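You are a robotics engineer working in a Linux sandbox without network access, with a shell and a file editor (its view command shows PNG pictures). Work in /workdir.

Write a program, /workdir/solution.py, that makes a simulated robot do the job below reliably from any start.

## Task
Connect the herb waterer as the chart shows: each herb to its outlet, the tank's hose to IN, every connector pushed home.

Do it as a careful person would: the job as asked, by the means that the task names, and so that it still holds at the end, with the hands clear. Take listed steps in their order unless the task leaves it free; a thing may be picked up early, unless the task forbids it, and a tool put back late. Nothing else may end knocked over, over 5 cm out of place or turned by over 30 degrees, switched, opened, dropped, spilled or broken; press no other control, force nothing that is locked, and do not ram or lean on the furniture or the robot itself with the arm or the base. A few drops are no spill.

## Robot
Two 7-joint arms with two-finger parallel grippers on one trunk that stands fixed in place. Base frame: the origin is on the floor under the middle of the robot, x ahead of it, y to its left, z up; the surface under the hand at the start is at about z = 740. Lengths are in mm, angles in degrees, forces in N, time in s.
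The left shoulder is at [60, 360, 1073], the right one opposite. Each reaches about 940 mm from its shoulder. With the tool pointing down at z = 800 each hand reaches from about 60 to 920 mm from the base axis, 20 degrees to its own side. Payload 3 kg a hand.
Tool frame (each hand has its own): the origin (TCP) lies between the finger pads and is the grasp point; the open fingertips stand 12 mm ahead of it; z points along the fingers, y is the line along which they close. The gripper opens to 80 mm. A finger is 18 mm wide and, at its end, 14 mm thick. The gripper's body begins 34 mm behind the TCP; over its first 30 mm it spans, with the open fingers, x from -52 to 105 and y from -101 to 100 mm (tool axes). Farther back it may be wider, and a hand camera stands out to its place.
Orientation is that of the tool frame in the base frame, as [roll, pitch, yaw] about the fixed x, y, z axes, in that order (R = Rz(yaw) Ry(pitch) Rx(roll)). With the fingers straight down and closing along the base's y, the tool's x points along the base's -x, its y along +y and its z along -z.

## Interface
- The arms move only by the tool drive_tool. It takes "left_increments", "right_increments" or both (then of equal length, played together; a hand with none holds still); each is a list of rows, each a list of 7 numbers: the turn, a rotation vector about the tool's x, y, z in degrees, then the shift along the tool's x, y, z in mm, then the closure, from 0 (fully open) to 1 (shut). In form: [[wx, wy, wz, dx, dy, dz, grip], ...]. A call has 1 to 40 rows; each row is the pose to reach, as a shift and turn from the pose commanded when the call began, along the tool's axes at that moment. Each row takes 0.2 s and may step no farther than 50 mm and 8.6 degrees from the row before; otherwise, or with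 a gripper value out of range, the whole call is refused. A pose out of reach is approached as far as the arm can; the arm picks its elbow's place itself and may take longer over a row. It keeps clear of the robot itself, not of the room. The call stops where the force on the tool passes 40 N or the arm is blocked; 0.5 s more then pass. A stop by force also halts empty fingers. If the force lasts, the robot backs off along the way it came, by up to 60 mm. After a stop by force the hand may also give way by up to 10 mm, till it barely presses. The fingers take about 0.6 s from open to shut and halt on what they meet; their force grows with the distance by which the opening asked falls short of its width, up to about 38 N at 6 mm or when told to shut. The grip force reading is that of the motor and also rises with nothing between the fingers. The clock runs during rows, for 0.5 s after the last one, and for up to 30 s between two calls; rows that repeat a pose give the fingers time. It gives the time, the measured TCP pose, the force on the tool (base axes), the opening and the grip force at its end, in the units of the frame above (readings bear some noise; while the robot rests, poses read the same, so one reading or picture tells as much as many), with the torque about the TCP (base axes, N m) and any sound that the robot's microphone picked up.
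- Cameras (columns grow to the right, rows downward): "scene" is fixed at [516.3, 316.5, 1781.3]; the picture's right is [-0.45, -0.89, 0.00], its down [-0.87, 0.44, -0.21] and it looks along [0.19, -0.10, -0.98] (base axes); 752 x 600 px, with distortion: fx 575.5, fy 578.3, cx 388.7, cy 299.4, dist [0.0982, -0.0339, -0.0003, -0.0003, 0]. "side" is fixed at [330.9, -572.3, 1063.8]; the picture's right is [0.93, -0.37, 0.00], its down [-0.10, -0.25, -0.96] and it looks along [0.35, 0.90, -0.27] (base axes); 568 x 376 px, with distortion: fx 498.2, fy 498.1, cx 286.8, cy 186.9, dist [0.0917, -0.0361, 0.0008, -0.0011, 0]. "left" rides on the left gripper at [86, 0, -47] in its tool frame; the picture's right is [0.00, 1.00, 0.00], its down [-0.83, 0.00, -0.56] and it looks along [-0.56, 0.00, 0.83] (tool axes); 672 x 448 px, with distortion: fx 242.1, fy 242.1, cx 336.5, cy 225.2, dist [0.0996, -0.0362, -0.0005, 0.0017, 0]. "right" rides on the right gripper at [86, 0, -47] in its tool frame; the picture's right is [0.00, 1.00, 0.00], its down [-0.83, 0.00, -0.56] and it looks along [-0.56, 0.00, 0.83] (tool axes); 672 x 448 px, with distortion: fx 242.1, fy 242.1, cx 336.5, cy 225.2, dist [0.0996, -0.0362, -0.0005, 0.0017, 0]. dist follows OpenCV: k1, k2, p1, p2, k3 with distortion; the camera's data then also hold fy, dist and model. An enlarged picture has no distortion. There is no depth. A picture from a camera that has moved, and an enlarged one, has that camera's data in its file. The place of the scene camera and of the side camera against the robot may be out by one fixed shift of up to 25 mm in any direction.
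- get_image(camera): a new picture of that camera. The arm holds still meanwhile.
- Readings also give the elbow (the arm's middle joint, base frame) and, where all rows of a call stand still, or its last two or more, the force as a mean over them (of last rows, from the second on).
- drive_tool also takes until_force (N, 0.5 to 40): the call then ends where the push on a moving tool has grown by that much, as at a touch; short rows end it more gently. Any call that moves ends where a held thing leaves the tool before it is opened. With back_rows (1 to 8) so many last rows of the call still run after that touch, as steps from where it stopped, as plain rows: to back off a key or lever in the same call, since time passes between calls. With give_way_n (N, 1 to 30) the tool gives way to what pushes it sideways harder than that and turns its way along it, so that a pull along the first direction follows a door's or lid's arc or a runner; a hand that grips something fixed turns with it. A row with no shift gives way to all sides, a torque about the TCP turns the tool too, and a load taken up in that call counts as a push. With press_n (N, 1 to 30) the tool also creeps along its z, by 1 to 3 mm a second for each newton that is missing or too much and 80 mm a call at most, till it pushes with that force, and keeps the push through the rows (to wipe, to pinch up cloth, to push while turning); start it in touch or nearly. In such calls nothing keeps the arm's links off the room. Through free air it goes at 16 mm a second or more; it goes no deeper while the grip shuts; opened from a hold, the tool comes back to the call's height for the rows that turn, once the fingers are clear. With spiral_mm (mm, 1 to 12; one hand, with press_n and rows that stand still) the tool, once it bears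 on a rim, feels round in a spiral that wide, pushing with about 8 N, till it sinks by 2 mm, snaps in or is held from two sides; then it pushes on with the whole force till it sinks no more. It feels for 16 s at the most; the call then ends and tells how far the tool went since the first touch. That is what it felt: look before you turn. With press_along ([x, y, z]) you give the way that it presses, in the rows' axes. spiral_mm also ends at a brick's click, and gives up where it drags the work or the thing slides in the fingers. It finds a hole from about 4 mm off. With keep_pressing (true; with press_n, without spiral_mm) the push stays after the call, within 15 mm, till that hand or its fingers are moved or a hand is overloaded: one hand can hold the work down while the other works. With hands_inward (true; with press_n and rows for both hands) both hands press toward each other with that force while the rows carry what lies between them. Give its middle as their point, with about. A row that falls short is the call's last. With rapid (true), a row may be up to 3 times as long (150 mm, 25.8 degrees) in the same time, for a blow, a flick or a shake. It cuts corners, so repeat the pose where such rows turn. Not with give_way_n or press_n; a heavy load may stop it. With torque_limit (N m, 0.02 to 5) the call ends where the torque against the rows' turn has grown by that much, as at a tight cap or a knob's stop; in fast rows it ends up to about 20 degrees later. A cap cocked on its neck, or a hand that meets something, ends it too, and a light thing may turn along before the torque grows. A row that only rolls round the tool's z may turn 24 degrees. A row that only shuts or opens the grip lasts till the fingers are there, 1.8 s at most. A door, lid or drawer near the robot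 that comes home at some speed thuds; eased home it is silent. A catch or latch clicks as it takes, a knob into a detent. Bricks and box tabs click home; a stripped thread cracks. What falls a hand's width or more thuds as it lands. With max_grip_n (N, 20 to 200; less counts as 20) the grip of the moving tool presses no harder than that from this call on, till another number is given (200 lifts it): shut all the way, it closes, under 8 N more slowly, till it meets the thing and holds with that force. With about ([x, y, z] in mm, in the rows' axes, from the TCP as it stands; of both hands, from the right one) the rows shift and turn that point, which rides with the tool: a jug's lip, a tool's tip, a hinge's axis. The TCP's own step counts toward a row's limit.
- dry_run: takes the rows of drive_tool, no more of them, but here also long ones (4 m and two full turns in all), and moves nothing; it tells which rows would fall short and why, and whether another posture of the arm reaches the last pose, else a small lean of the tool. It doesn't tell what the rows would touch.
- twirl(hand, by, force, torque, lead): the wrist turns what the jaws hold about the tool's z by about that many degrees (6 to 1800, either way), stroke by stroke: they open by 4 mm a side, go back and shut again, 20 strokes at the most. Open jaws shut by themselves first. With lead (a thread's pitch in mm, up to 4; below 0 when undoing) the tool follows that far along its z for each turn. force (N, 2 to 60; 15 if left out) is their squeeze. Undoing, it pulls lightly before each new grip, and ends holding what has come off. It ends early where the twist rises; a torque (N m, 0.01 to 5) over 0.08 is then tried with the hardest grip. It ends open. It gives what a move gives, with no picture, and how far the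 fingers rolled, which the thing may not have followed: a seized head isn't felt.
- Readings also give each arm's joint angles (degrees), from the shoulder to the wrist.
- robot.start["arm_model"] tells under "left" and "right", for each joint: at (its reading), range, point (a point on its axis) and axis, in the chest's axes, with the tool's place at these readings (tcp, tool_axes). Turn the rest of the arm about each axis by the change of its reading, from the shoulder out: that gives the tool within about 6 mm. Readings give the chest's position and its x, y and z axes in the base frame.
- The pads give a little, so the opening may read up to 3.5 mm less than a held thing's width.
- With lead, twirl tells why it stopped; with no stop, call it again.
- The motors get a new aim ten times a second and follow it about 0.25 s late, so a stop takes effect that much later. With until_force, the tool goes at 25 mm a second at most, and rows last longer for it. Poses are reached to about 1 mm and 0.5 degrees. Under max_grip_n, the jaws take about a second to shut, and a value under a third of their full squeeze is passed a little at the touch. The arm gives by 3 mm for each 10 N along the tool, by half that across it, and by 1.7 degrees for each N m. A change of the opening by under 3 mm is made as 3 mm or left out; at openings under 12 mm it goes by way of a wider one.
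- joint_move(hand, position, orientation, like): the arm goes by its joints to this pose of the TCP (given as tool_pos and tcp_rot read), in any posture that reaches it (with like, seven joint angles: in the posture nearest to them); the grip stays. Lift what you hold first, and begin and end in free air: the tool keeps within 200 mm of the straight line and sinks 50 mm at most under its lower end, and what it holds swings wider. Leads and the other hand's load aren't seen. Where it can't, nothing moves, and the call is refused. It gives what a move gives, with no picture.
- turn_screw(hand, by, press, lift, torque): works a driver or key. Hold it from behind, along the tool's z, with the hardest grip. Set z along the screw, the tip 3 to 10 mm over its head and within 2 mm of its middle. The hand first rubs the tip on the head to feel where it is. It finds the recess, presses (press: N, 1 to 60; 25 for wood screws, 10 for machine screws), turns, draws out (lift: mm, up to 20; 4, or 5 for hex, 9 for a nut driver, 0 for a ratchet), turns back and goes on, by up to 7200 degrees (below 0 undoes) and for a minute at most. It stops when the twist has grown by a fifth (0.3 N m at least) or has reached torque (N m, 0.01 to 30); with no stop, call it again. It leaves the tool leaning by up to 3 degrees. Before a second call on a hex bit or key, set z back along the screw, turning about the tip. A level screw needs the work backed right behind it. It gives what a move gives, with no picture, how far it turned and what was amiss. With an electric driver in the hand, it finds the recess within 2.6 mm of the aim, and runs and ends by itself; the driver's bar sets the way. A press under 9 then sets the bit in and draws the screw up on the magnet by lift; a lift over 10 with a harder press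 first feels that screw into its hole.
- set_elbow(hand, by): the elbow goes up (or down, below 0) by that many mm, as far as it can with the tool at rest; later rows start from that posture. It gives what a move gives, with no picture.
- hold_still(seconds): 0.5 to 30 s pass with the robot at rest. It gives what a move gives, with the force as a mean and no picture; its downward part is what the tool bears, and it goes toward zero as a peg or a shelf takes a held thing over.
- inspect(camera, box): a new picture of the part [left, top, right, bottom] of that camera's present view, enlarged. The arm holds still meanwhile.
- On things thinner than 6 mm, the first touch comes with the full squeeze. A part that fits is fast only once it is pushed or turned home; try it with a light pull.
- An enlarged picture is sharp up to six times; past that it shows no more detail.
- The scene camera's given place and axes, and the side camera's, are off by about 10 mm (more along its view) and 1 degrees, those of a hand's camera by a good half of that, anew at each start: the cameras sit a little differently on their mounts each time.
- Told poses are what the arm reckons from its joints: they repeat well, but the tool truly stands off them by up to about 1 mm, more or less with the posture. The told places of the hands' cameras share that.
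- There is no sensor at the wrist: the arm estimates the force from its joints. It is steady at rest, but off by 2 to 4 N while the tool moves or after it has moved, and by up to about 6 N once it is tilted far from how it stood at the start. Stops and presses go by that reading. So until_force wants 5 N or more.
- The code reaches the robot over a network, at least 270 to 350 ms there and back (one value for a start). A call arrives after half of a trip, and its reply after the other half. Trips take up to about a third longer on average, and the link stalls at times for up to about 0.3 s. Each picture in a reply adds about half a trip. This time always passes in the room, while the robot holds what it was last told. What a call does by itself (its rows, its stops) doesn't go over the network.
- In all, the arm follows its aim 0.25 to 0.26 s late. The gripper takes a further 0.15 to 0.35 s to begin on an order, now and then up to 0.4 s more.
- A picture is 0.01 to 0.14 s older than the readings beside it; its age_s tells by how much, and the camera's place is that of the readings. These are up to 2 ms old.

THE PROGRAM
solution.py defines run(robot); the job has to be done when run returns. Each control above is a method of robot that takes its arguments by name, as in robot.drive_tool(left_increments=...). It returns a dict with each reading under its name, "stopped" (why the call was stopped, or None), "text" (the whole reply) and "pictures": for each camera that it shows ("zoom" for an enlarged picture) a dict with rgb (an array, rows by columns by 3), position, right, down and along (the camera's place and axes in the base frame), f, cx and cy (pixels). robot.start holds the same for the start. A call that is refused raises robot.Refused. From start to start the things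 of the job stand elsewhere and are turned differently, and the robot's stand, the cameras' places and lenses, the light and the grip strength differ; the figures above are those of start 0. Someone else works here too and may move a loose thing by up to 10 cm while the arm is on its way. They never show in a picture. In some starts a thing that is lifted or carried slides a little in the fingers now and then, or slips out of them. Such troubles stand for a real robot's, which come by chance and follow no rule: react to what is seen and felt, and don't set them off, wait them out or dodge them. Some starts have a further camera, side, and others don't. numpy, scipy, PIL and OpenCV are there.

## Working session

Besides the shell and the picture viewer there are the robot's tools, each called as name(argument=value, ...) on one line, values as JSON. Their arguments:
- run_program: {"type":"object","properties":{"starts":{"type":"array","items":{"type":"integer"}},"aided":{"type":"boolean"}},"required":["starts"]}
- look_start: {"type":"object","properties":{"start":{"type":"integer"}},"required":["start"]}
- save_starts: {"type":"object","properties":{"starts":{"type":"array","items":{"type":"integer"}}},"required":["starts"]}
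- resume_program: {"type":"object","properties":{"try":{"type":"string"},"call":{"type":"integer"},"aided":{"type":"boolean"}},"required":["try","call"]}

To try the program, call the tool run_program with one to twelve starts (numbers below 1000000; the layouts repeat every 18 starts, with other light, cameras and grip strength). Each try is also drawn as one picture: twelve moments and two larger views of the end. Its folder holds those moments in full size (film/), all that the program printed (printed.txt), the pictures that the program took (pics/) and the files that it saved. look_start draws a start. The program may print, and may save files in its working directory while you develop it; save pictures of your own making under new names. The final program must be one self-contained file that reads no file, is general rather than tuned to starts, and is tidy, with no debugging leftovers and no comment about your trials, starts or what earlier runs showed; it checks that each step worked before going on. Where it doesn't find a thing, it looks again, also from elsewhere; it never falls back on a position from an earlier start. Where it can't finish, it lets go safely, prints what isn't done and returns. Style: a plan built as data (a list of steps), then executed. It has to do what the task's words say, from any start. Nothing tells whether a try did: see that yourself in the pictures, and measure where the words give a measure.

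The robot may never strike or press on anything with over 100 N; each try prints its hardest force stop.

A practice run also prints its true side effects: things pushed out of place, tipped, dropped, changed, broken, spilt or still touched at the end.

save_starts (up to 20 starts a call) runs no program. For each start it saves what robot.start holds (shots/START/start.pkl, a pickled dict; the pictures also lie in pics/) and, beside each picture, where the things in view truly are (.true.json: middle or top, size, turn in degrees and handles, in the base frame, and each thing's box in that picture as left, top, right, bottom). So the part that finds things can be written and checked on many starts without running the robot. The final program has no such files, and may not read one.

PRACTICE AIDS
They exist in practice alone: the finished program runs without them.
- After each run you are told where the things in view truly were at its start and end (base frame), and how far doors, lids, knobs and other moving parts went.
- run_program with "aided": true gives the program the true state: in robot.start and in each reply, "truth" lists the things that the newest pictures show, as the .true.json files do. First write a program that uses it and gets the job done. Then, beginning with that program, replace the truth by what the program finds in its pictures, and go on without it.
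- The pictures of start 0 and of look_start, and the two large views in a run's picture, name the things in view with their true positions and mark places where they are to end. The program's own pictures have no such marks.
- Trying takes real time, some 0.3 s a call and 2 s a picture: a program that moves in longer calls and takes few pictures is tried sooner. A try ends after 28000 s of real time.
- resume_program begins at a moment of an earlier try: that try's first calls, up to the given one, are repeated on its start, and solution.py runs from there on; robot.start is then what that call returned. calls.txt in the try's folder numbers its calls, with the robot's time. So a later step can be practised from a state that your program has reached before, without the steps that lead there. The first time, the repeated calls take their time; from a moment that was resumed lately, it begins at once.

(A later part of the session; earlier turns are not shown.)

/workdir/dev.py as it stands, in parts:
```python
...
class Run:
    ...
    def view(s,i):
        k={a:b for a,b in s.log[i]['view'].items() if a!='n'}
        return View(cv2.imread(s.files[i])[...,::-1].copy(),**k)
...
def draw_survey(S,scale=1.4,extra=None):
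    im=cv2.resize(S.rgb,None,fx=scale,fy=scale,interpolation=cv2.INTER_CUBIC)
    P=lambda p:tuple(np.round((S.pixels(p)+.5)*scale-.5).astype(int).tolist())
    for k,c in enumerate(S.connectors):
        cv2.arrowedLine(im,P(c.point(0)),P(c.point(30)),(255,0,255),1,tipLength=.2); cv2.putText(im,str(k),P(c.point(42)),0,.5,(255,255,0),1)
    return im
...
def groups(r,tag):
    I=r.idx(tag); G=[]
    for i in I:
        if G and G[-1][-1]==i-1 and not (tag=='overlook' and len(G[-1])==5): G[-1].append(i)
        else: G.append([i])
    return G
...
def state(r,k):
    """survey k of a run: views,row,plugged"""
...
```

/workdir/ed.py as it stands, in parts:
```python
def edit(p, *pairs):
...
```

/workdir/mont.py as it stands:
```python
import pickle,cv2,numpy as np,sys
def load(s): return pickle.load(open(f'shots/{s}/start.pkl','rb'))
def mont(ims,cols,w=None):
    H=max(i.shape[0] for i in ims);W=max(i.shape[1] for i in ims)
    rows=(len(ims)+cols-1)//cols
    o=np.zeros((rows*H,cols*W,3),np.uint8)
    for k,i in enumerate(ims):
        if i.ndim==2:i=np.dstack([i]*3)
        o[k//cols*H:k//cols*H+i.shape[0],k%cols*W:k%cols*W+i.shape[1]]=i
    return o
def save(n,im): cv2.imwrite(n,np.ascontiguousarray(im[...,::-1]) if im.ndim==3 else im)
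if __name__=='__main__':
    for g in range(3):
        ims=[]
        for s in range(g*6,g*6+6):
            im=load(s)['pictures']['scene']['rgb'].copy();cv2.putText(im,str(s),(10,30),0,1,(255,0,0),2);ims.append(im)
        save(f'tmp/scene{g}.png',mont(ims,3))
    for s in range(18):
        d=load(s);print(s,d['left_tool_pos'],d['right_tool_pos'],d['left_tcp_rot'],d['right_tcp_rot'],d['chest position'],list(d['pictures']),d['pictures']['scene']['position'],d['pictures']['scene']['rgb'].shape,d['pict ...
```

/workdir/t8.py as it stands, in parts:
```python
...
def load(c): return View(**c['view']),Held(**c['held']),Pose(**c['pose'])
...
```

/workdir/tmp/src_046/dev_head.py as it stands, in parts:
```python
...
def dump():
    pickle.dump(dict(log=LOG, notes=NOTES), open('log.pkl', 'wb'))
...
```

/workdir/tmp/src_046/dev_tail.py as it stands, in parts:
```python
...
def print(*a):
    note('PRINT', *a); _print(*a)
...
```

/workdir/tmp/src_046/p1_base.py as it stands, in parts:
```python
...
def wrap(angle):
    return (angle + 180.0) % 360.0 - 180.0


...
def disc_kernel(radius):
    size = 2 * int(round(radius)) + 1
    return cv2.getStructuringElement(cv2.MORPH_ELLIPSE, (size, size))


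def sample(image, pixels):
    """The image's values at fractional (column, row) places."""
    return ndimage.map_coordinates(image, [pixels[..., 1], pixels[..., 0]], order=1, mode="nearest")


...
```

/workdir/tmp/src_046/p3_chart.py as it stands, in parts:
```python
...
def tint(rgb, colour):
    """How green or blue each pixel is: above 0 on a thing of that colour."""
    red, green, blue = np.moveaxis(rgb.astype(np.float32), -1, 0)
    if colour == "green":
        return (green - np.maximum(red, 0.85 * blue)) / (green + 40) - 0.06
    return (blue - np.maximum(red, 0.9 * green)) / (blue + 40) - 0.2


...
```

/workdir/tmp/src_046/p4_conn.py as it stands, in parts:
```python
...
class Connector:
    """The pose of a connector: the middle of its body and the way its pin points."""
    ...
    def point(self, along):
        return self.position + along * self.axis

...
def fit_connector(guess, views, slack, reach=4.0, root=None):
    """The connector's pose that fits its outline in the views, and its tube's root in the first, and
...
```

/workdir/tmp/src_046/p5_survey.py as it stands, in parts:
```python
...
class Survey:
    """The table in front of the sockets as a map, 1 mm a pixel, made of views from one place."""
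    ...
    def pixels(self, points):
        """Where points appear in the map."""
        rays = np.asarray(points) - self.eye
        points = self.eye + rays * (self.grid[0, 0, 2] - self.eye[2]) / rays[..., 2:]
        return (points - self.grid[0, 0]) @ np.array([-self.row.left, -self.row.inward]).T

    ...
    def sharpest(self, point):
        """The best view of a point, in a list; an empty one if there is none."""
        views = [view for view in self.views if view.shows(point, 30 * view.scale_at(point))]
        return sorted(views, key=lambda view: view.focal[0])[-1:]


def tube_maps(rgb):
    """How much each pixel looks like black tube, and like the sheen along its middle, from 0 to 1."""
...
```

View /workdir/tmp/a.png

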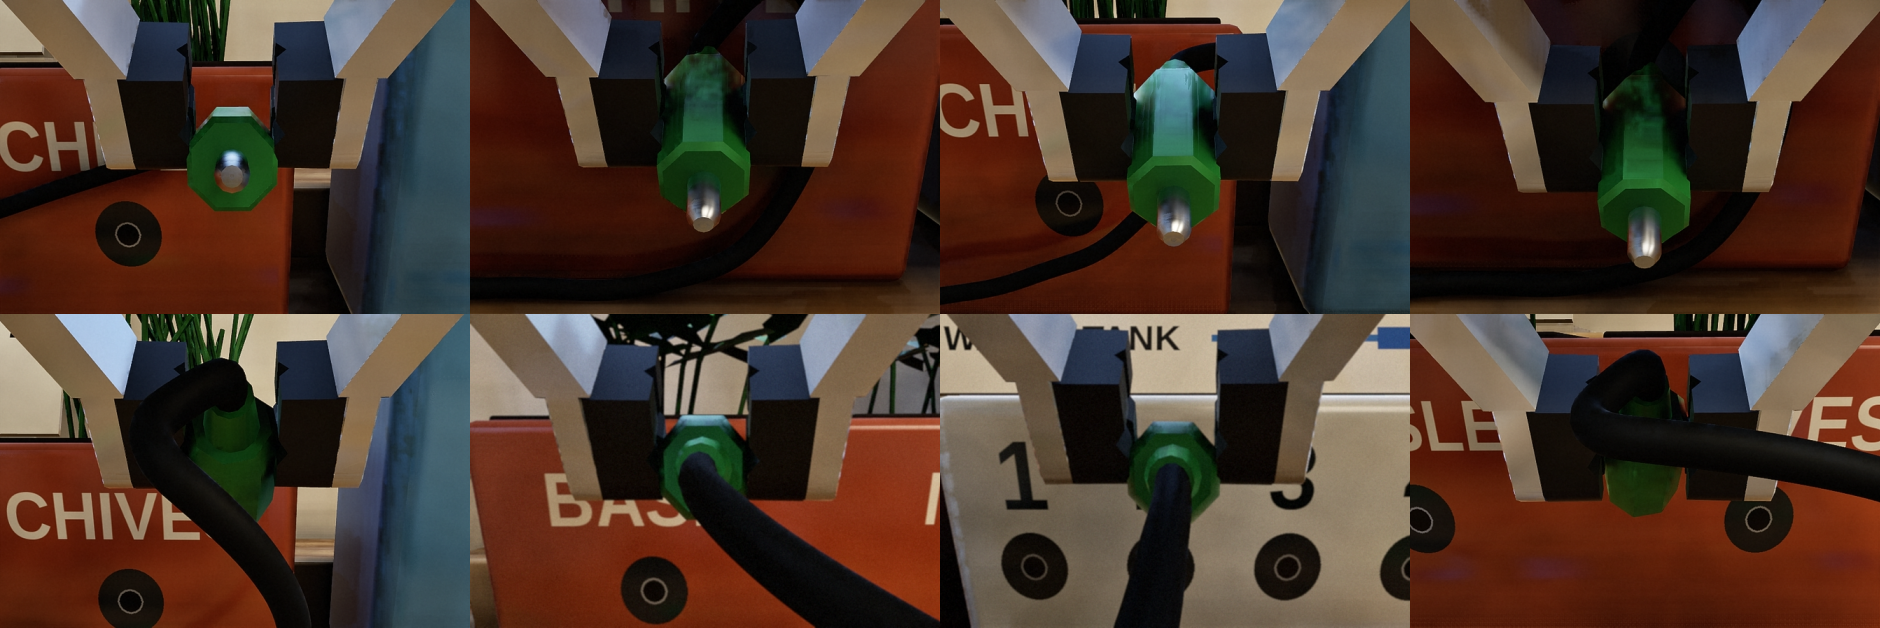

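```bash
cd /workdir; cat src/p4_conn.py; cat src/p5_survey.py; python - <<'EOF'
from dev import *
r=Run('046_start243')
G=groups(r,'overlook'); print([g[0] for g in G])
ims=[]
for k in (2,3,4):
    v,row,pl=state(r,k); S=Survey(v,row,pl.values()); im=draw_survey(S,2.0)
    c=np.round((S.pixels(row.point(120,-300,3))+.5)*2).astype(int)
    ims.append(im[max(c[1]-220,0):c[1]+228,c[0]-336:c[0]+336])
ims+= [r.view(i).rgb for i in (46,47,68)]
save('tmp/a.png',mont(ims,3))
EOF
```

```text
# -------------------------------------------------------------- connectors

# A connector's outline as (place along its axis, half its width): an eight-sided body and a boot.
BODY = [(-13.8, 6.3), (-12.5, 7.5), (12.3, 7.5), (14.0, 6.7)]
BOOT = [(-22.0, 3.7), (-13.8, 4.5)]
FRONT, TAIL, PIN_LENGTH, HALF_WIDTH = 14.0, -22.0, 8.0, 7.5
TUBE_RADIUS = 3.0


@dataclass(eq=False)
class Connector:
    """The pose of a connector: the middle of its body and the way its pin points."""
    colour: str
    position: np.ndarray
    yaw: float
    pitch: float = 0.0
    roll: float = 0.0

    @property
    def axis(self):
        return heading(self.yaw, self.pitch)

    def point(self, along):
        return self.position + along * self.axis

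    def hulls(self):
        """The corners of the body and those of the boot."""
        turn = Rotation.from_euler("ZYX", [self.yaw, -self.pitch, self.roll + 22.5], degrees=True).as_matrix()
        octagon = ring(1 / np.cos(np.pi / 8), 8)
        return [self.position + np.vstack([np.column_stack([np.full(8, along), half * octagon])
                                           for along, half in part]) @ turn.T for part in (BODY, BOOT)]


def outlines(connector, view):
    """The convex outlines of body and boot in a picture, as corners and outward normals."""
    result = []
    for hull in connector.hulls():
        pixels = view.project(hull)
        corners = pixels[cv2.convexHull(pixels.astype(np.float32), returnPoints=False)[:, 0]]
        sides = np.roll(corners, -1, axis=0) - corners
        result.append((corners, sides[:, ::-1] * [1, -1] / np.maximum(np.linalg.norm(sides, axis=1), 1e-9)[:, None]))
    return result


def outside_by(shapes, pixels):
    """How far pixels lie outside the outlines; below 0 inside."""
    return np.min([(pixels @ normals.T - (corners * normals).sum(axis=1)).max(axis=1)
                   for corners, normals in shapes], axis=0)


def find_edges(connector, view, tints, reach):
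    """Where the colour really ends near the connector's outline, at which of these places something
    dark or a glare may hide the rest of it, and how many places were tried."""
    scale, shapes = view.scale_at(connector.position), outlines(connector, view)
    points, normals = [], []
    for corners, outward in shapes:
        for start, end, normal in zip(corners, np.roll(corners, -1, axis=0), outward):
            count = int(np.linalg.norm(end - start) / scale + 0.5)
            points += [start + (end - start) * (k + 0.5) / count for k in range(count)]
            normals += [normal] * count
    points, normals = np.array(points), np.array(normals)
    free = outside_by(shapes, points) > -0.1 * scale
    points, normals = points[free], normals[free]
    offsets = np.linspace(-reach, reach, 41) * scale
    profiles = sample(tints, points[:, None] + offsets[None, :, None] * normals[:, None])
    ends = (profiles[:, :-1] > 0) & (profiles[:, 1:] <= 0)
    nearest = np.where(ends, np.abs(offsets[:-1]), np.inf).argmin(axis=1)
    each = np.arange(len(points))
    before, after = profiles[each, nearest], profiles[each, nearest + 1]
    shift = offsets[nearest] + (offsets[1] - offsets[0]) * before / np.maximum(before - after, 1e-6)
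    edges = points + shift[:, None] * normals
    kept = ends.any(axis=1) & np.all((edges > 2) & (edges < view.size - 3), axis=1)
    if connector.colour == "blue":
        hose = view.project([connector.point(TAIL - back) for back in range(0, 12)])
        kept &= np.linalg.norm(edges[:, None] - hose, axis=2).min(axis=1) > (TUBE_RADIUS + 2.5) * scale
    value = view.rgb.max(axis=2)
    beyond = sample(value, edges + normals * max(scale, 2.5))
    within = np.median(sample(value, edges - normals * 1.5 * scale))
    across = normals * max(0.6 * scale, 2.5)
    fades = sample(tints, edges - across) - sample(tints, edges + across) < 0.1
    return edges[kept], ((beyond < 0.45 * within) | fades)[kept], len(points)


def root_of_tube(connector, view):
    """The pixel where the top of its black tube leaves a green connector that is seen from behind, or None."""
    heights, asides = np.arange(8.0, -9.0, -0.1), np.linspace(-2, 2, 9)
    points = connector.point(TAIL) + heights[:, None, None] * UP + asides[:, None] * heading(connector.yaw + 90)
    green = tint(cv2.blur(view.resample(points), (3, 1)), "green") > 0.02
    ends = np.argwhere((np.cumsum(green, axis=0) > 15) & ~green)
    return view.project(points[tuple(ends[0])]) if connector.colour == "green" and len(ends) else None


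def fit_connector(guess, views, slack, reach=4.0, root=None):
    """The connector's pose that fits its outline in the views, and its tube's root in the first, and
    the part of the outline that agrees. `slack` tells how far it may be from the guess: along and
    across its axis, in height, and in yaw, pitch and roll."""
    ahead = heading(guess.yaw)
    frame = np.array([ahead, np.cross(UP, ahead), UP])

    def moved(change):
        return Connector(guess.colour, guess.position + change[:3] @ frame,
                         *(np.array([guess.yaw, guess.pitch, guess.roll]) + change[3:]))

    views = [view for view in views if view.shows(guess.position)]
    if not views:
        return guess, 0.0
    tints = [tint(cv2.GaussianBlur(view.rgb, (0, 0), 0.7), guess.colour) for view in views]
    change, agreeing = np.zeros(6), 0.0
    for width in (reach, reach, 2.0, 1.5):
        found = [find_edges(moved(change), view, image, width) for view, image in zip(views, tints)]

        def misses(trial, found=found):
            parts = []
            for view, (edges, hidden, _) in zip(views, found):
                miss = outside_by(outlines(moved(trial), view), edges) / view.scale_at(guess.position)
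                parts.append(np.where(hidden & (miss < 0), 0.15 * miss, miss))
            if root is not None:
                top = moved(trial).point(TAIL) + 0.9 * TUBE_RADIUS * UP
                parts.append(5.0 * (views[0].project(top) - root)[1:] / views[0].scale_at(top))
            return np.concatenate(parts)

        change = least_squares(lambda trial: np.concatenate([misses(trial), 0.5 * trial / slack]), change,
                               loss="soft_l1", f_scale=0.3, x_scale=[1, 1, 1, 4, 4, 8], max_nfev=12).x
        agreeing = np.sum(np.abs(misses(change)) < 0.8) / sum(tried for *_, tried in found)
    return moved(change), float(agreeing)


def spot_bodies(views, row, colour):
    """Where the connectors of a colour that are in sight would be if they were at the sockets' height."""
    grid = plane_grid(row.point(-20, 580, SOCKET_HEIGHT), -row.left, -row.inward, 1160, 200, 1.0)
    coloured = tint(cv2.GaussianBlur(mosaic(views, grid)[0], (0, 0), 0.7), colour) > 0
    bodies = cv2.morphologyEx(coloured.astype(np.uint8), cv2.MORPH_OPEN, disc_kernel(5))
    _, _, sizes, middles = cv2.connectedComponentsWithStats(bodies)
    return grid[0, 0] - middles[np.abs(sizes[:, cv2.CC_STAT_AREA] - 550) < 300] @ [row.left, row.inward]


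def gap_at_socket(view, home):
    """How far a connector stands off its socket, seen from above, and where that socket is; None if it
    is not in the socket. The gap shows as a wider band of the socket's dark disc over its front edge."""
    socket, beside = home.point(FRONT), heading(home.yaw + 90)
    heights, asides = np.arange(40.0, -40.0, -0.1), np.arange(-20.0, 20.0, 0.25)
    patch = view.resample(socket + heights[:, None, None] * UP + asides[:, None] * beside)
    _, parts = cv2.connectedComponents((tint(cv2.blur(patch, (5, 11)), home.colour) > 0.03).astype(np.uint8))
    sizes = np.bincount(parts[250:650, 50:110].ravel(), minlength=2)[1:]
    if sizes.max() < 2000:
        return None
    body = parts == sizes.argmax() + 1
    top = np.flatnonzero(body.sum(axis=1) > 16)[0]
    middle = int(np.clip(np.nonzero(body[top:top + 70])[1].mean(), 8, len(asides) - 9))
    arc = ring(1.0, 36)[20:35] / [0.25, 0.1]
    centres = np.stack(np.meshgrid(middle + np.arange(-12, 13, 2), top + np.arange(-40, 110, 2)), -1).reshape(-1, 1, 2)
    inner, outer = (sample(cv2.blur(patch.max(axis=2), (3, 7)).astype(np.float32), centres + radius * arc).mean(axis=1)
                    for radius in (SOCKET_RADIUS - 1, SOCKET_RADIUS + 1))
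    disc = (outer - inner).argmax()
    if inner[disc] > 0.55 * outer[disc]:
        return None
    slopes = ndimage.gaussian_filter1d(patch[:, middle - 8:middle + 9].mean(axis=1), 4, axis=0, order=1)
    first = max(centres[disc, 0, 1] - int(10 * SOCKET_RADIUS) - 12, 0)
    rim = first + slopes[first:first + 25].sum(axis=1).argmin()
    first = max(rim + 15, top - 15)
    front = first + (slopes[:, 1 if home.colour == "green" else 2] - slopes[:, 0])[first:first + 100].argmax()
    sight = socket + heights[rim] * UP + asides[middle] * beside - view.position
    place = view.position + sight * (socket[2] + SOCKET_RADIUS - view.position[2]) / sight[2] - SOCKET_RADIUS * UP
    sight = place - view.position
    band = (heights[rim] - heights[front]) * (sight @ home.axis) / ((socket - view.position) @ home.axis)
    return (band - SOCKET_RADIUS + BODY[-1][1] + 0.1) * (sight @ home.axis) / -sight[2], place


# ------------------------------------------------------------------ survey

class Survey:
    """The table in front of the sockets as a map, 1 mm a pixel, made of views from one place."""

    def __init__(self, views, row, plugged):
        self.views, self.row, self.eye = views, row, views[0].position
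        self.grid = plane_grid(row.point(-20, 580, TUBE_RADIUS), -row.left, -row.inward, 1160, 380, 1.0)
        self.rgb, self.seen = mosaic(views, self.grid)
        self.dark, self.middles = tube_maps(self.rgb)
        out, along, _ = np.moveaxis(row.measure(self.grid), -1, 0)
        self.edge = self.find_edge()
        beside_pots = self.seen & (out < 130) & (along < row.measure(row.sockets[-1])[1])
        bluish = tint(cv2.blur(self.rgb, (3, 3)), "blue") > -0.17
        tank = cv2.morphologyEx((bluish & beside_pots).astype(np.uint8), cv2.MORPH_OPEN, disc_kernel(12))
        self.tank = np.column_stack([out[tank > 0], along[tank > 0]])
        self.blue = (tint(self.rgb, "blue") > 0.1) & (tank == 0)
        self.on_table = (self.seen & (out > row.front_at(along) + 2) & (out < self.edge + 15)
                         & (cv2.dilate(tank, disc_kernel(6)) == 0))
        self.beyond = self.seen & (out > self.edge + 2)
        self.connectors = self.spot("green", plugged)
        if all(connector.colour != "blue" for connector in plugged):
            self.connectors += self.spot("blue", plugged)[:1]
        for connector in self.connectors:
            if connector.colour == "blue":
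                self.blue &= cv2.dilate(self.silhouette(connector), disc_kernel(2)) == 0
        self.cords = (self.dark > 0.8) | self.blue

    def find_edge(self):
        """How far out the table ends: the strongest change of colour that runs all along the row."""
        first = 200
        profile = np.median(self.rgb[first:-20, 200:-200].astype(np.float32), axis=1)
        line = first + np.abs(ndimage.gaussian_filter1d(profile, 1.5, axis=0, order=1)).sum(axis=1).argmax()
        return self.row.measure(self.grid[line, 0])[0]

    def cords_at(self, points):
        """How many of these points lie under a tube or the hose."""
        pixels = np.clip(np.round(self.pixels(points)).astype(int), 0, np.array(self.cords.shape[::-1]) - 1)
        return int(self.cords[pixels[:, 1], pixels[:, 0]].sum())

    def is_crossed(self, connector):
        """Whether a tube lies over a connector, and so is raised beside it."""
        return self.cords_at([connector.point(along) + HALF_WIDTH * UP for along in np.arange(-11, 12)]) >= 3

    def pixels(self, points):
        """Where points appear in the map."""
        rays = np.asarray(points) - self.eye
        points = self.eye + rays * (self.grid[0, 0, 2] - self.eye[2]) / rays[..., 2:]
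        return (points - self.grid[0, 0]) @ np.array([-self.row.left, -self.row.inward]).T

    def points(self, pixels, height=TUBE_RADIUS):
        """The points so high over the table that appear at these pixels."""
        rays = self.grid[0, 0] + np.asarray(pixels) @ [-self.row.left, -self.row.inward] - self.eye
        return self.eye + rays * (self.row.table + height - self.eye[2]) / rays[..., 2:]

    def silhouette(self, connector, corner=(0, 0), shape=None):
        """The connector's shape in the map, or in the part of it with this corner and shape."""
        image = np.zeros(shape or self.seen.shape, np.uint8)
        for hull in connector.hulls():
            corners = np.round(16 * (self.pixels(hull) - corner)).astype(np.int32)
            cv2.fillConvexPoly(image, cv2.convexHull(corners), 1, shift=4)
        return image

    def spot(self, colour, plugged):
        """The loose connectors of a colour, the plainest first."""
        coloured = (tint(cv2.GaussianBlur(self.rgb, (0, 0), 0.7), colour) > 0) & self.on_table
        covered = (self.dark > 0.5) | (cv2.dilate(self.blue.astype(np.uint8), disc_kernel(1)) > 0) & (colour != "blue")
        evidence = np.where(coloured, 1.0, np.where(covered, 0.0, -1.0)).astype(np.float32)
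        for connector in plugged:
            evidence[cv2.dilate(self.silhouette(connector), disc_kernel(4)) > 0] = 0.0
        evidence, found = np.pad(evidence, 60, constant_values=-1.0), []
        crowding = cv2.blur((evidence > 0).astype(np.float32), (13, 13))
        while crowding.max() > 0.45 and len(found) < SOCKET_COUNT + 3:
            line, column = np.unravel_index(crowding.argmax(), crowding.shape)
            match, guess = self.best_template(colour, evidence[line - 60:line + 61, column - 60:column + 61],
                                              np.array([column, line]) - 60)
            crowding[line - 6:line + 7, column - 6:column + 7] = 0.0
            if match < 0.42:
                continue
            connector, agreeing = fit_connector(guess, self.sharpest(guess.position), [3, 3, 0.2, 8, 2, 3])
            connector = connector if agreeing > 0.35 else guess
            explained = np.pad(cv2.dilate(self.silhouette(connector), disc_kernel(1)), 60) > 0
            evidence[explained], crowding[explained] = -0.3, 0.0
            found.append((match, connector))
        return [connector for _, connector in sorted(found, key=lambda entry: -entry[0])]

    def best_template(self, colour, evidence, pixel):
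        """The lying connector that best explains the evidence round a pixel of the map, and how well."""
        best = (-1.0, None)
        for yaw in range(0, 360, 10):
            trial = Connector(colour, self.points(pixel, HALF_WIDTH), yaw)
            body = self.silhouette(trial, pixel - 42, (85, 85))
            template = ((1.25 * body - 0.25 * cv2.dilate(body, disc_kernel(2))) / body.sum()).astype(np.float32)
            _, match, _, place = cv2.minMaxLoc(cv2.matchTemplate(evidence, template, cv2.TM_CCORR))
            trial.position = self.points(pixel + np.array(place) - 18, HALF_WIDTH)
            if colour == "green":
                behind, ahead = (sample(self.dark, self.pixels([trial.point(way * along) for along in range(25, 36)]))
                                 for way in (-1, 1))
                match += 0.12 * (behind.mean() - ahead.mean())
            if match > best[0]:
                best = (match, trial)
        return best

    def sharpest(self, point):
        """The best view of a point, in a list; an empty one if there is none."""
        views = [view for view in self.views if view.shows(point, 30 * view.scale_at(point))]
        return sorted(views, key=lambda view: view.focal[0])[-1:]


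def tube_maps(rgb):
    """How much each pixel looks like black tube, and like the sheen along its middle, from 0 to 1."""
    smooth = cv2.GaussianBlur(rgb, (0, 0), 0.7)
    value = smooth.max(axis=2)
    surround = cv2.blur(cv2.morphologyEx(value, cv2.MORPH_CLOSE, disc_kernel(16)), (9, 9)).astype(np.float32)
    dark = np.clip((0.5 - value / (surround + 1)) / 0.22, 0.0, 1.0).astype(np.float32)
    inside = np.minimum(cv2.GaussianBlur(dark, (0, 0), 1.3) / 0.85, 1.0)
    ridge = cv2.morphologyEx(smooth[..., 2], cv2.MORPH_TOPHAT, disc_kernel(2)) / (0.03 * surround + 1)
    return dark, inside * (0.9 + 0.1 * np.minimum(ridge, 1.0))
[26, 31, 36, 41, 56, 63, 73, 78, 89, 100, 107, 117, 124, 129, 141, 152, 157, 162, 173, 184, 196, 203, 214, 225, 236, 247]
```

View /workdir/tmp/a.png

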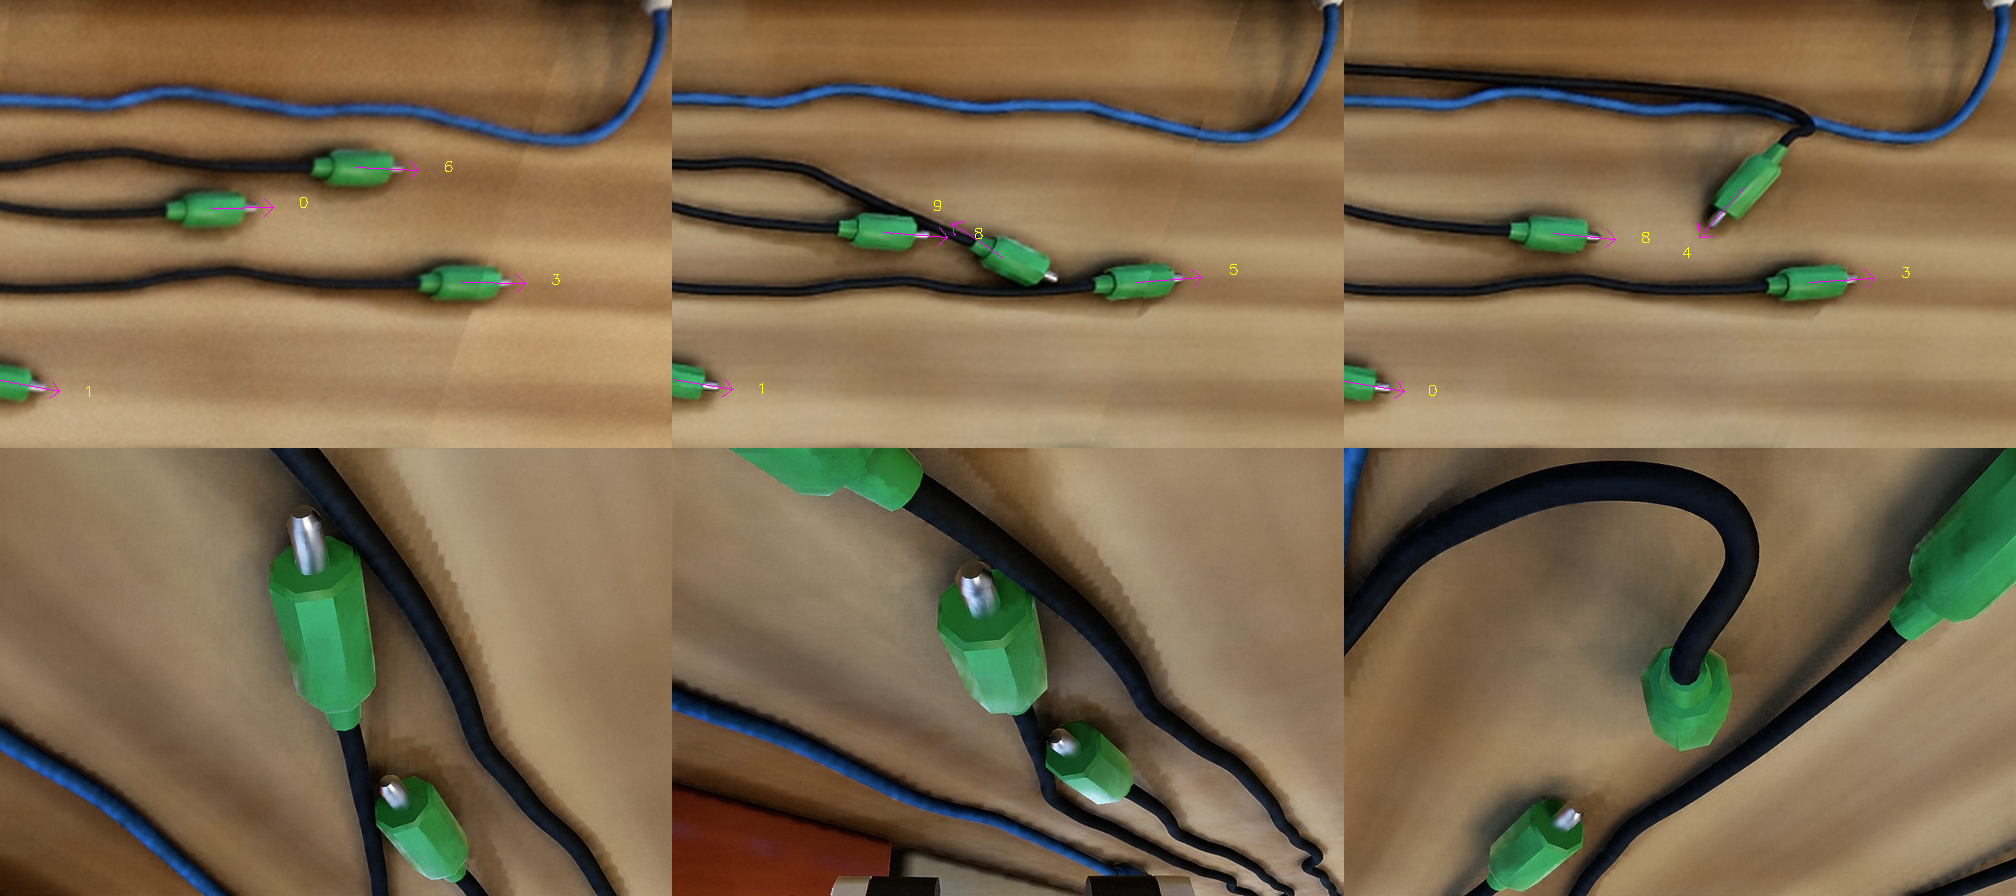

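```bash
cd /workdir; cat > t16.py <<'EOF'
from dev import *
out=[]
def feats(S,c):
    g=tint(cv2.GaussianBlur(S.rgb,(0,0),.7),c.colour) if not hasattr(S,'g'+c.colour) else getattr(S,'g'+c.colour)
    setattr(S,'g'+c.colour,g)
    P=lambda a: S.pixels([c.point(x) for x in a])
    return [sample(S.dark,P(range(-35,-24))).mean(),sample(S.dark,P(range(25,36))).mean(),(sample(g,P(range(-21,-14)))>0).mean(),(sample(g,P(range(16,22)))>0).mean()]
for name in sys.argv[2:]:
    r=Run(name);G=groups(r,'overlook')
    for k in range(len(G)):
        v,row,pl=state(r,k)
        if len(pl)==11: continue
        S=Survey(v,row,pl.values())
        for c in S.connectors:
            V=S.sharpest(c.position)
            a,fa=fit_connector(c,V,[3,3,.2,8,2,3])
            b,fb=fit_connector(Connector(c.colour,c.point(-3),c.yaw+180),V,[3,3,.2,8,2,3])
            p=np.round(S.pixels(c.position)).astype(int)+45
            crop=np.pad(S.rgb,((45,45),(45,45),(0,0)))[p[1]-40:p[1]+40,p[0]-40:p[0]+40].copy()
            out.append(dict(name=name,k=k,c=c,a=a,b=b,fa=fa,fb=fb,A=feats(S,a),B=feats(S,b),crop=crop,yaw=c.yaw-row.yaw))
    pickle.dump([{k:(vars(v) if isinstance(v,Connector) else v) for k,v in o.items()} for o in out],open(sys.argv[1],'wb'))
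EOF
export OMP_NUM_THREADS=1 OPENBLAS_NUM_THREADS=1
timeout 560 python t16.py tmp/f1.pkl 046_start243 046_start250 046_start251 046_start248 046_start245 046_start249 046_start247 046_start252 & timeout 560 python t16.py tmp/f2.pkl 044_start240 044_start239 044_start236 044_start238 044_start235 044_start237 045_start242 045_start241; wait; ls -la tmp/f?.pkl
```

```text
-rw-r--r-- 1 agent agent 22243250 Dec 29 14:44 tmp/f1.pkl
-rw-r--r-- 1 agent agent 22659924 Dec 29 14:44 tmp/f2.pkl
```

```bash
cd /workdir; cat > /tmp/c3.py <<'EOF'
import sys
sys.path.insert(0,'/workdir')
from dev import *
D=pickle.load(open('tmp/f1.pkl','rb'))+pickle.load(open('tmp/f2.pkl','rb'))
print(len(D))
for d in D:
    d['df']=d['fa']-d['fb']; d['dd']=(d['A'][0]-d['A'][1])-(d['B'][0]-d['B'][1]); d['dg']=(d['A'][2]-d['A'][3])-(d['B'][2]-d['B'][3])
for k in ('df','dd','dg'): print(k,np.round(np.percentile([d[k] for d in D],[0,.5,1,2,5,20,50,90]),2).tolist())
sel=sorted(D,key=lambda d:d['df'])[:24]+sorted([d for d in D if d['a']['colour']=='green'],key=lambda d:d['dd'])[:8]+sorted(D,key=lambda d:d['dg'])[:8]
ims=[]
for d in sel:
    im=cv2.resize(d['crop'],None,fx=2.8,fy=2.8,interpolation=cv2.INTER_CUBIC)
    y=np.radians(d['yaw']); cv2.arrowedLine(im,(112,112),(int(112-45*np.sin(y)),int(112-45*np.cos(y))),(255,0,255),1)
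    cv2.putText(im,'%.2f %.2f d%.1f g%.1f'%(d['fa'],d['fb'],d['dd'],d['dg']),(2,14),0,.5,(255,255,0),1); cv2.putText(im,d['name'][-3:]+':%d'%d['k'],(2,220),0,.5,(255,255,0),1); ims.append(im)
save('tmp/a.png',mont(ims,8))
EOF
python /tmp/c3.py
```

```text
2263
df [-0.41, -0.11, -0.02, 0.04, 0.11, 0.2, 0.29, 0.41]
dd [-2.0, -0.29, -0.04, 0.0, 0.0, 1.83, 2.0, 2.0]
dg [-1.33, -0.33, -0.33, -0.17, -0.17, 0.0, 0.17, 1.55]
```

View /workdir/tmp/a.png

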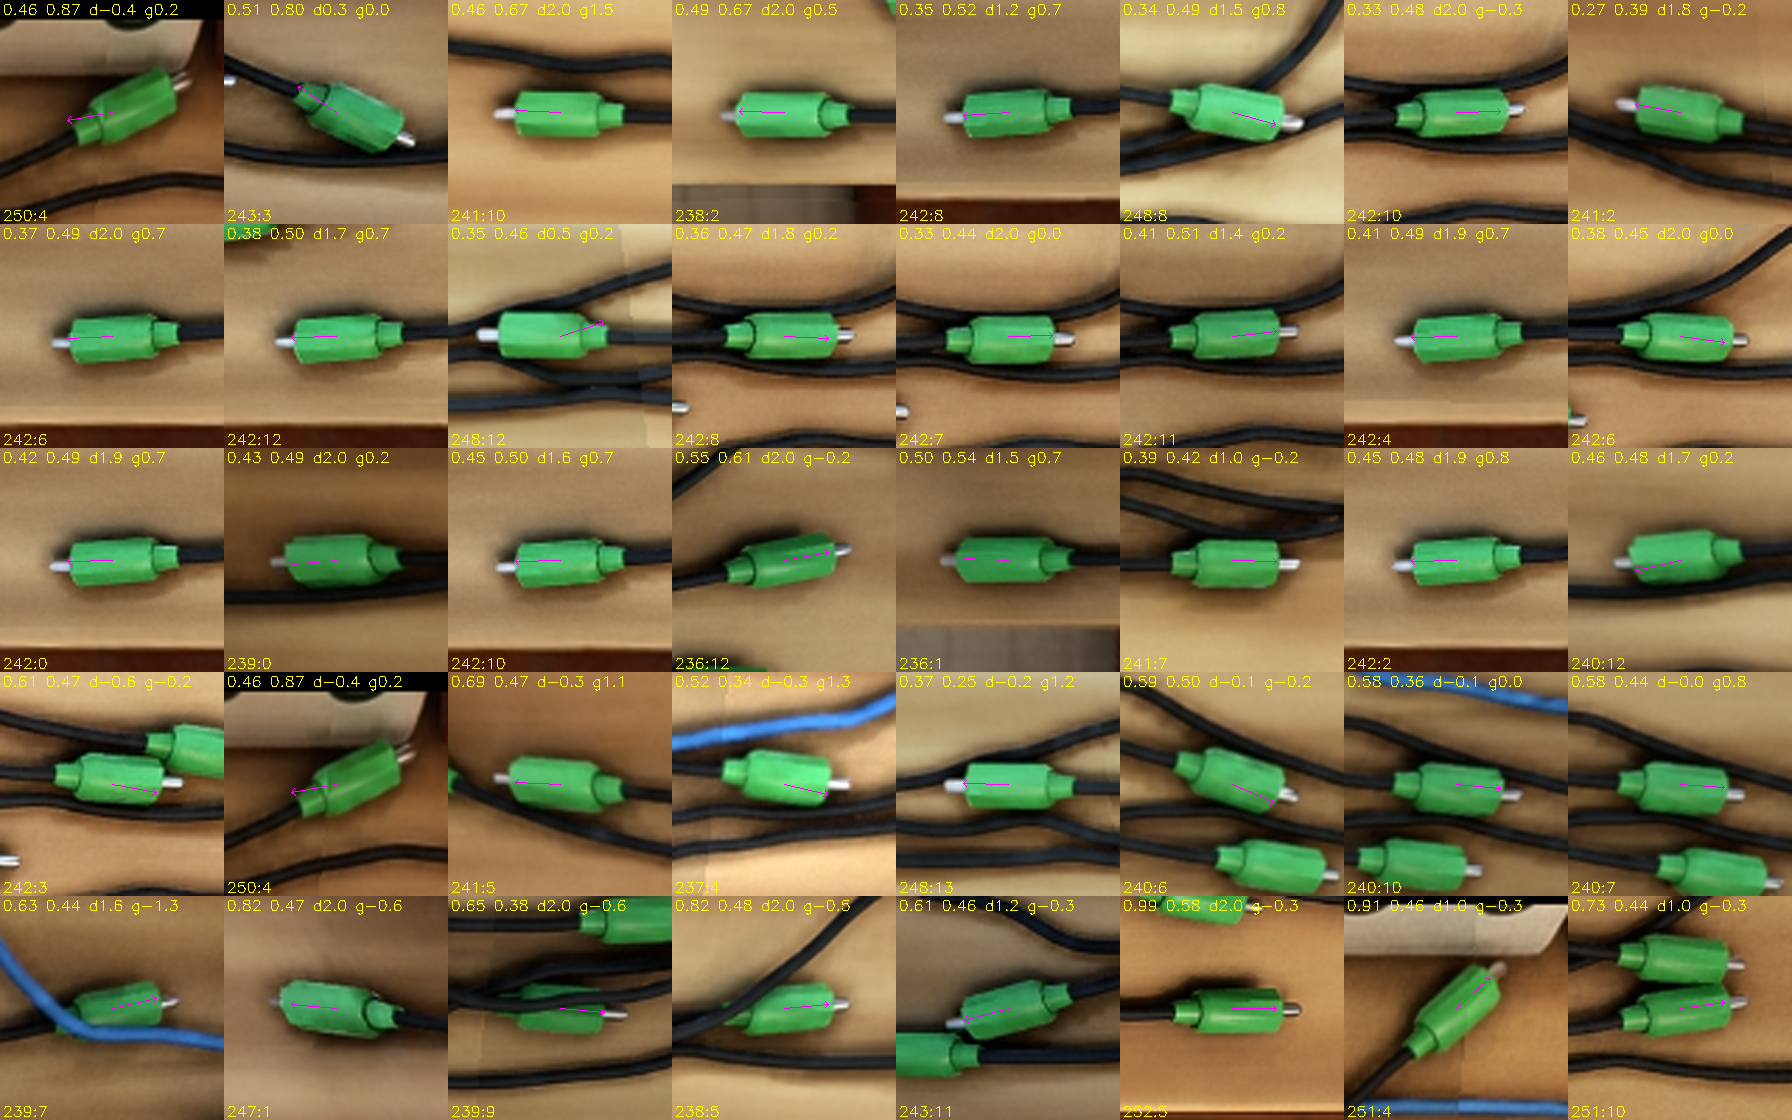

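```bash
cd /workdir; cat > /tmp/e4.py <<'EOF'
from ed import edit
edit('src/p5_survey.py',
('''            if colour == "green":
                behind, ahead = (sample(self.dark, self.pixels([trial.point(way * along) for along in range(25, 36)]))
                                 for way in (-1, 1))
                match += 0.12 * (behind.mean() - ahead.mean())
''','''            pin, tube = (self.pixels([trial.point(along) for along in span]) for span in (range(16, 21), range(-33, -24)))
            match += 0.12 * (sample(self.metal, pin).mean() + sample(self.dark, tube).mean() * (colour == "green") - 1)
'''),
('''        self.dark, self.middles = tube_maps(self.rgb)
''','''        self.dark, self.middles = tube_maps(self.rgb)
        paleness = self.rgb.min(axis=2) / (self.rgb.max(axis=2) + 1.0)
        self.metal = cv2.dilate(np.clip((paleness - 0.65) / 0.15, 0, 1) * (self.dark == 0), disc_kernel(1))
'''))
EOF
PYTHONPATH=. python /tmp/e4.py; grep -n "def sample" -A12 src/p1_base.py; python - <<'EOF'
from dev import *
ims=[]
for n,k in (('046_start243',3),('046_start250',4),('044_start239',0),('046_start248',12),('044_start236',12),('046_start247',1)):
    v,row,pl=state(Run(n),k); S=Survey(v,row,pl.values())
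    ims.append(np.vstack([draw_survey(S,.8)[:260],np.dstack([cv2.resize((255*S.metal).astype(np.uint8),None,fx=.8,fy=.8)[:260]]*3)]))
save('tmp/a.png',mont(ims,2))
EOF
```

```text
75:def sample(image, pixels):
76-    """The image's values at fractional (column, row) places."""
77-    return ndimage.map_coordinates(image, [pixels[..., 1], pixels[..., 0]], order=1, mode="nearest")
78-
79-
80-# ---------------------------------------------------------------- pictures
81-
82-@dataclass
83-class View:
84-    """A picture with its camera; the rows of `axes` are its right, down and along."""
85-    rgb: np.ndarray
86-    position: np.ndarray
87-    axes: np.ndarray
```

View /workdir/tmp/a.png

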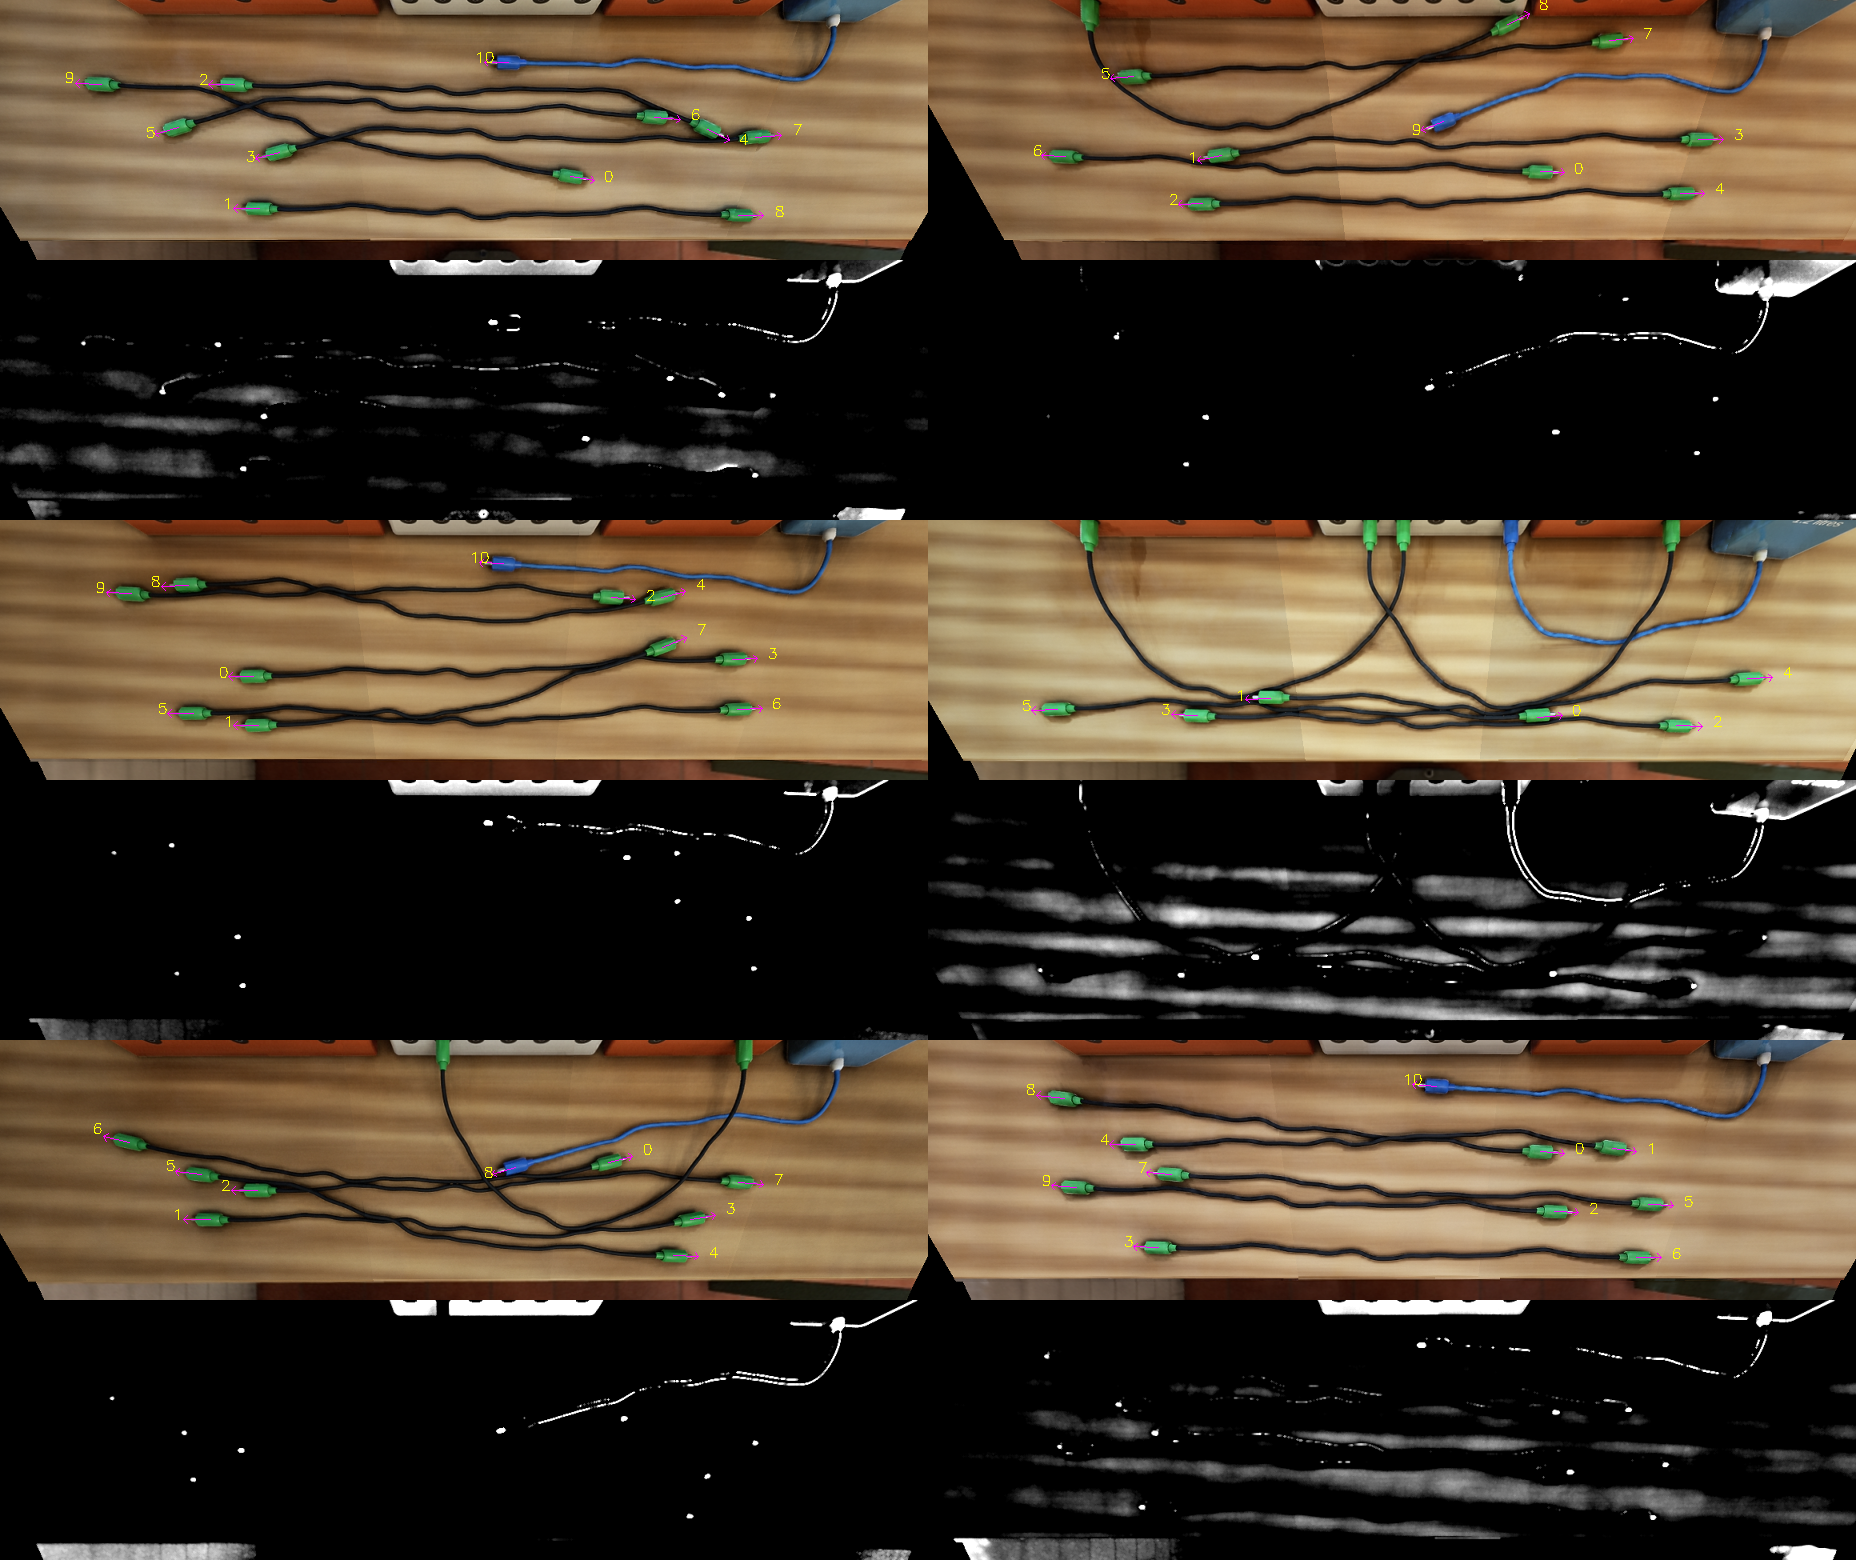

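```bash
cd /workdir; export OMP_NUM_THREADS=1 OPENBLAS_NUM_THREADS=1
timeout 560 python t16.py tmp/g1.pkl 046_start243 046_start250 046_start251 046_start248 046_start245 046_start249 046_start247 046_start252 & timeout 560 python t16.py tmp/g2.pkl 044_start240 044_start239 044_start236 044_start238 044_start235 044_start237 045_start242 045_start241; wait
cat > /tmp/c4.py <<'EOF'
import sys
sys.path.insert(0,'/workdir')
from dev import *
L=lambda p: pickle.load(open(f'tmp/{p}1.pkl','rb'))+pickle.load(open(f'tmp/{p}2.pkl','rb'))
O,N=L('f'),L('g'); print(len(O),len(N))
from collections import defaultdict
def by(D):
    r=defaultdict(list)
    for d in D: r[d['name'],d['k']].append(d)
    return r
O,N=by(O),by(N); sel=[]; better=worse=0
for key in O:
    for A,B,t in ((O,N,'old'),(N,O,'new')):
        for d in A[key]:
            m=min(B[key],key=lambda e:np.linalg.norm(e['c']['position']-d['c']['position']))
            if np.linalg.norm(m['c']['position']-d['c']['position'])>12: sel.append((d,t+' only'))
            elif t=='new':
                dy=abs(wrap(m['c']['yaw']-d['c']['yaw']))
                if dy>8: sel.append((d,'dy%d %.2f>%.2f'%(dy,m['fa'],d['fa'])))
                better+=d['fa']>m['fa']+.1; worse+=d['fa']<m['fa']-.1
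print(len(sel),better,worse)
ims=[]
for d,t in sel[:48]:
    im=cv2.resize(d['crop'],None,fx=2.8,fy=2.8,interpolation=cv2.INTER_CUBIC)
    y=np.radians(d['yaw']); cv2.arrowedLine(im,(112,112),(int(112-45*np.sin(y)),int(112-45*np.cos(y))),(255,0,255),1)
    cv2.putText(im,t,(2,14),0,.5,(255,255,0),1); cv2.putText(im,d['name'][-3:]+':%d'%d['k'],(2,220),0,.5,(255,255,0),1); ims.append(im)
save('tmp/a.png',mont(ims,8))
EOF
python /tmp/c4.py
```

```text
2263 2260
6 3 0
```

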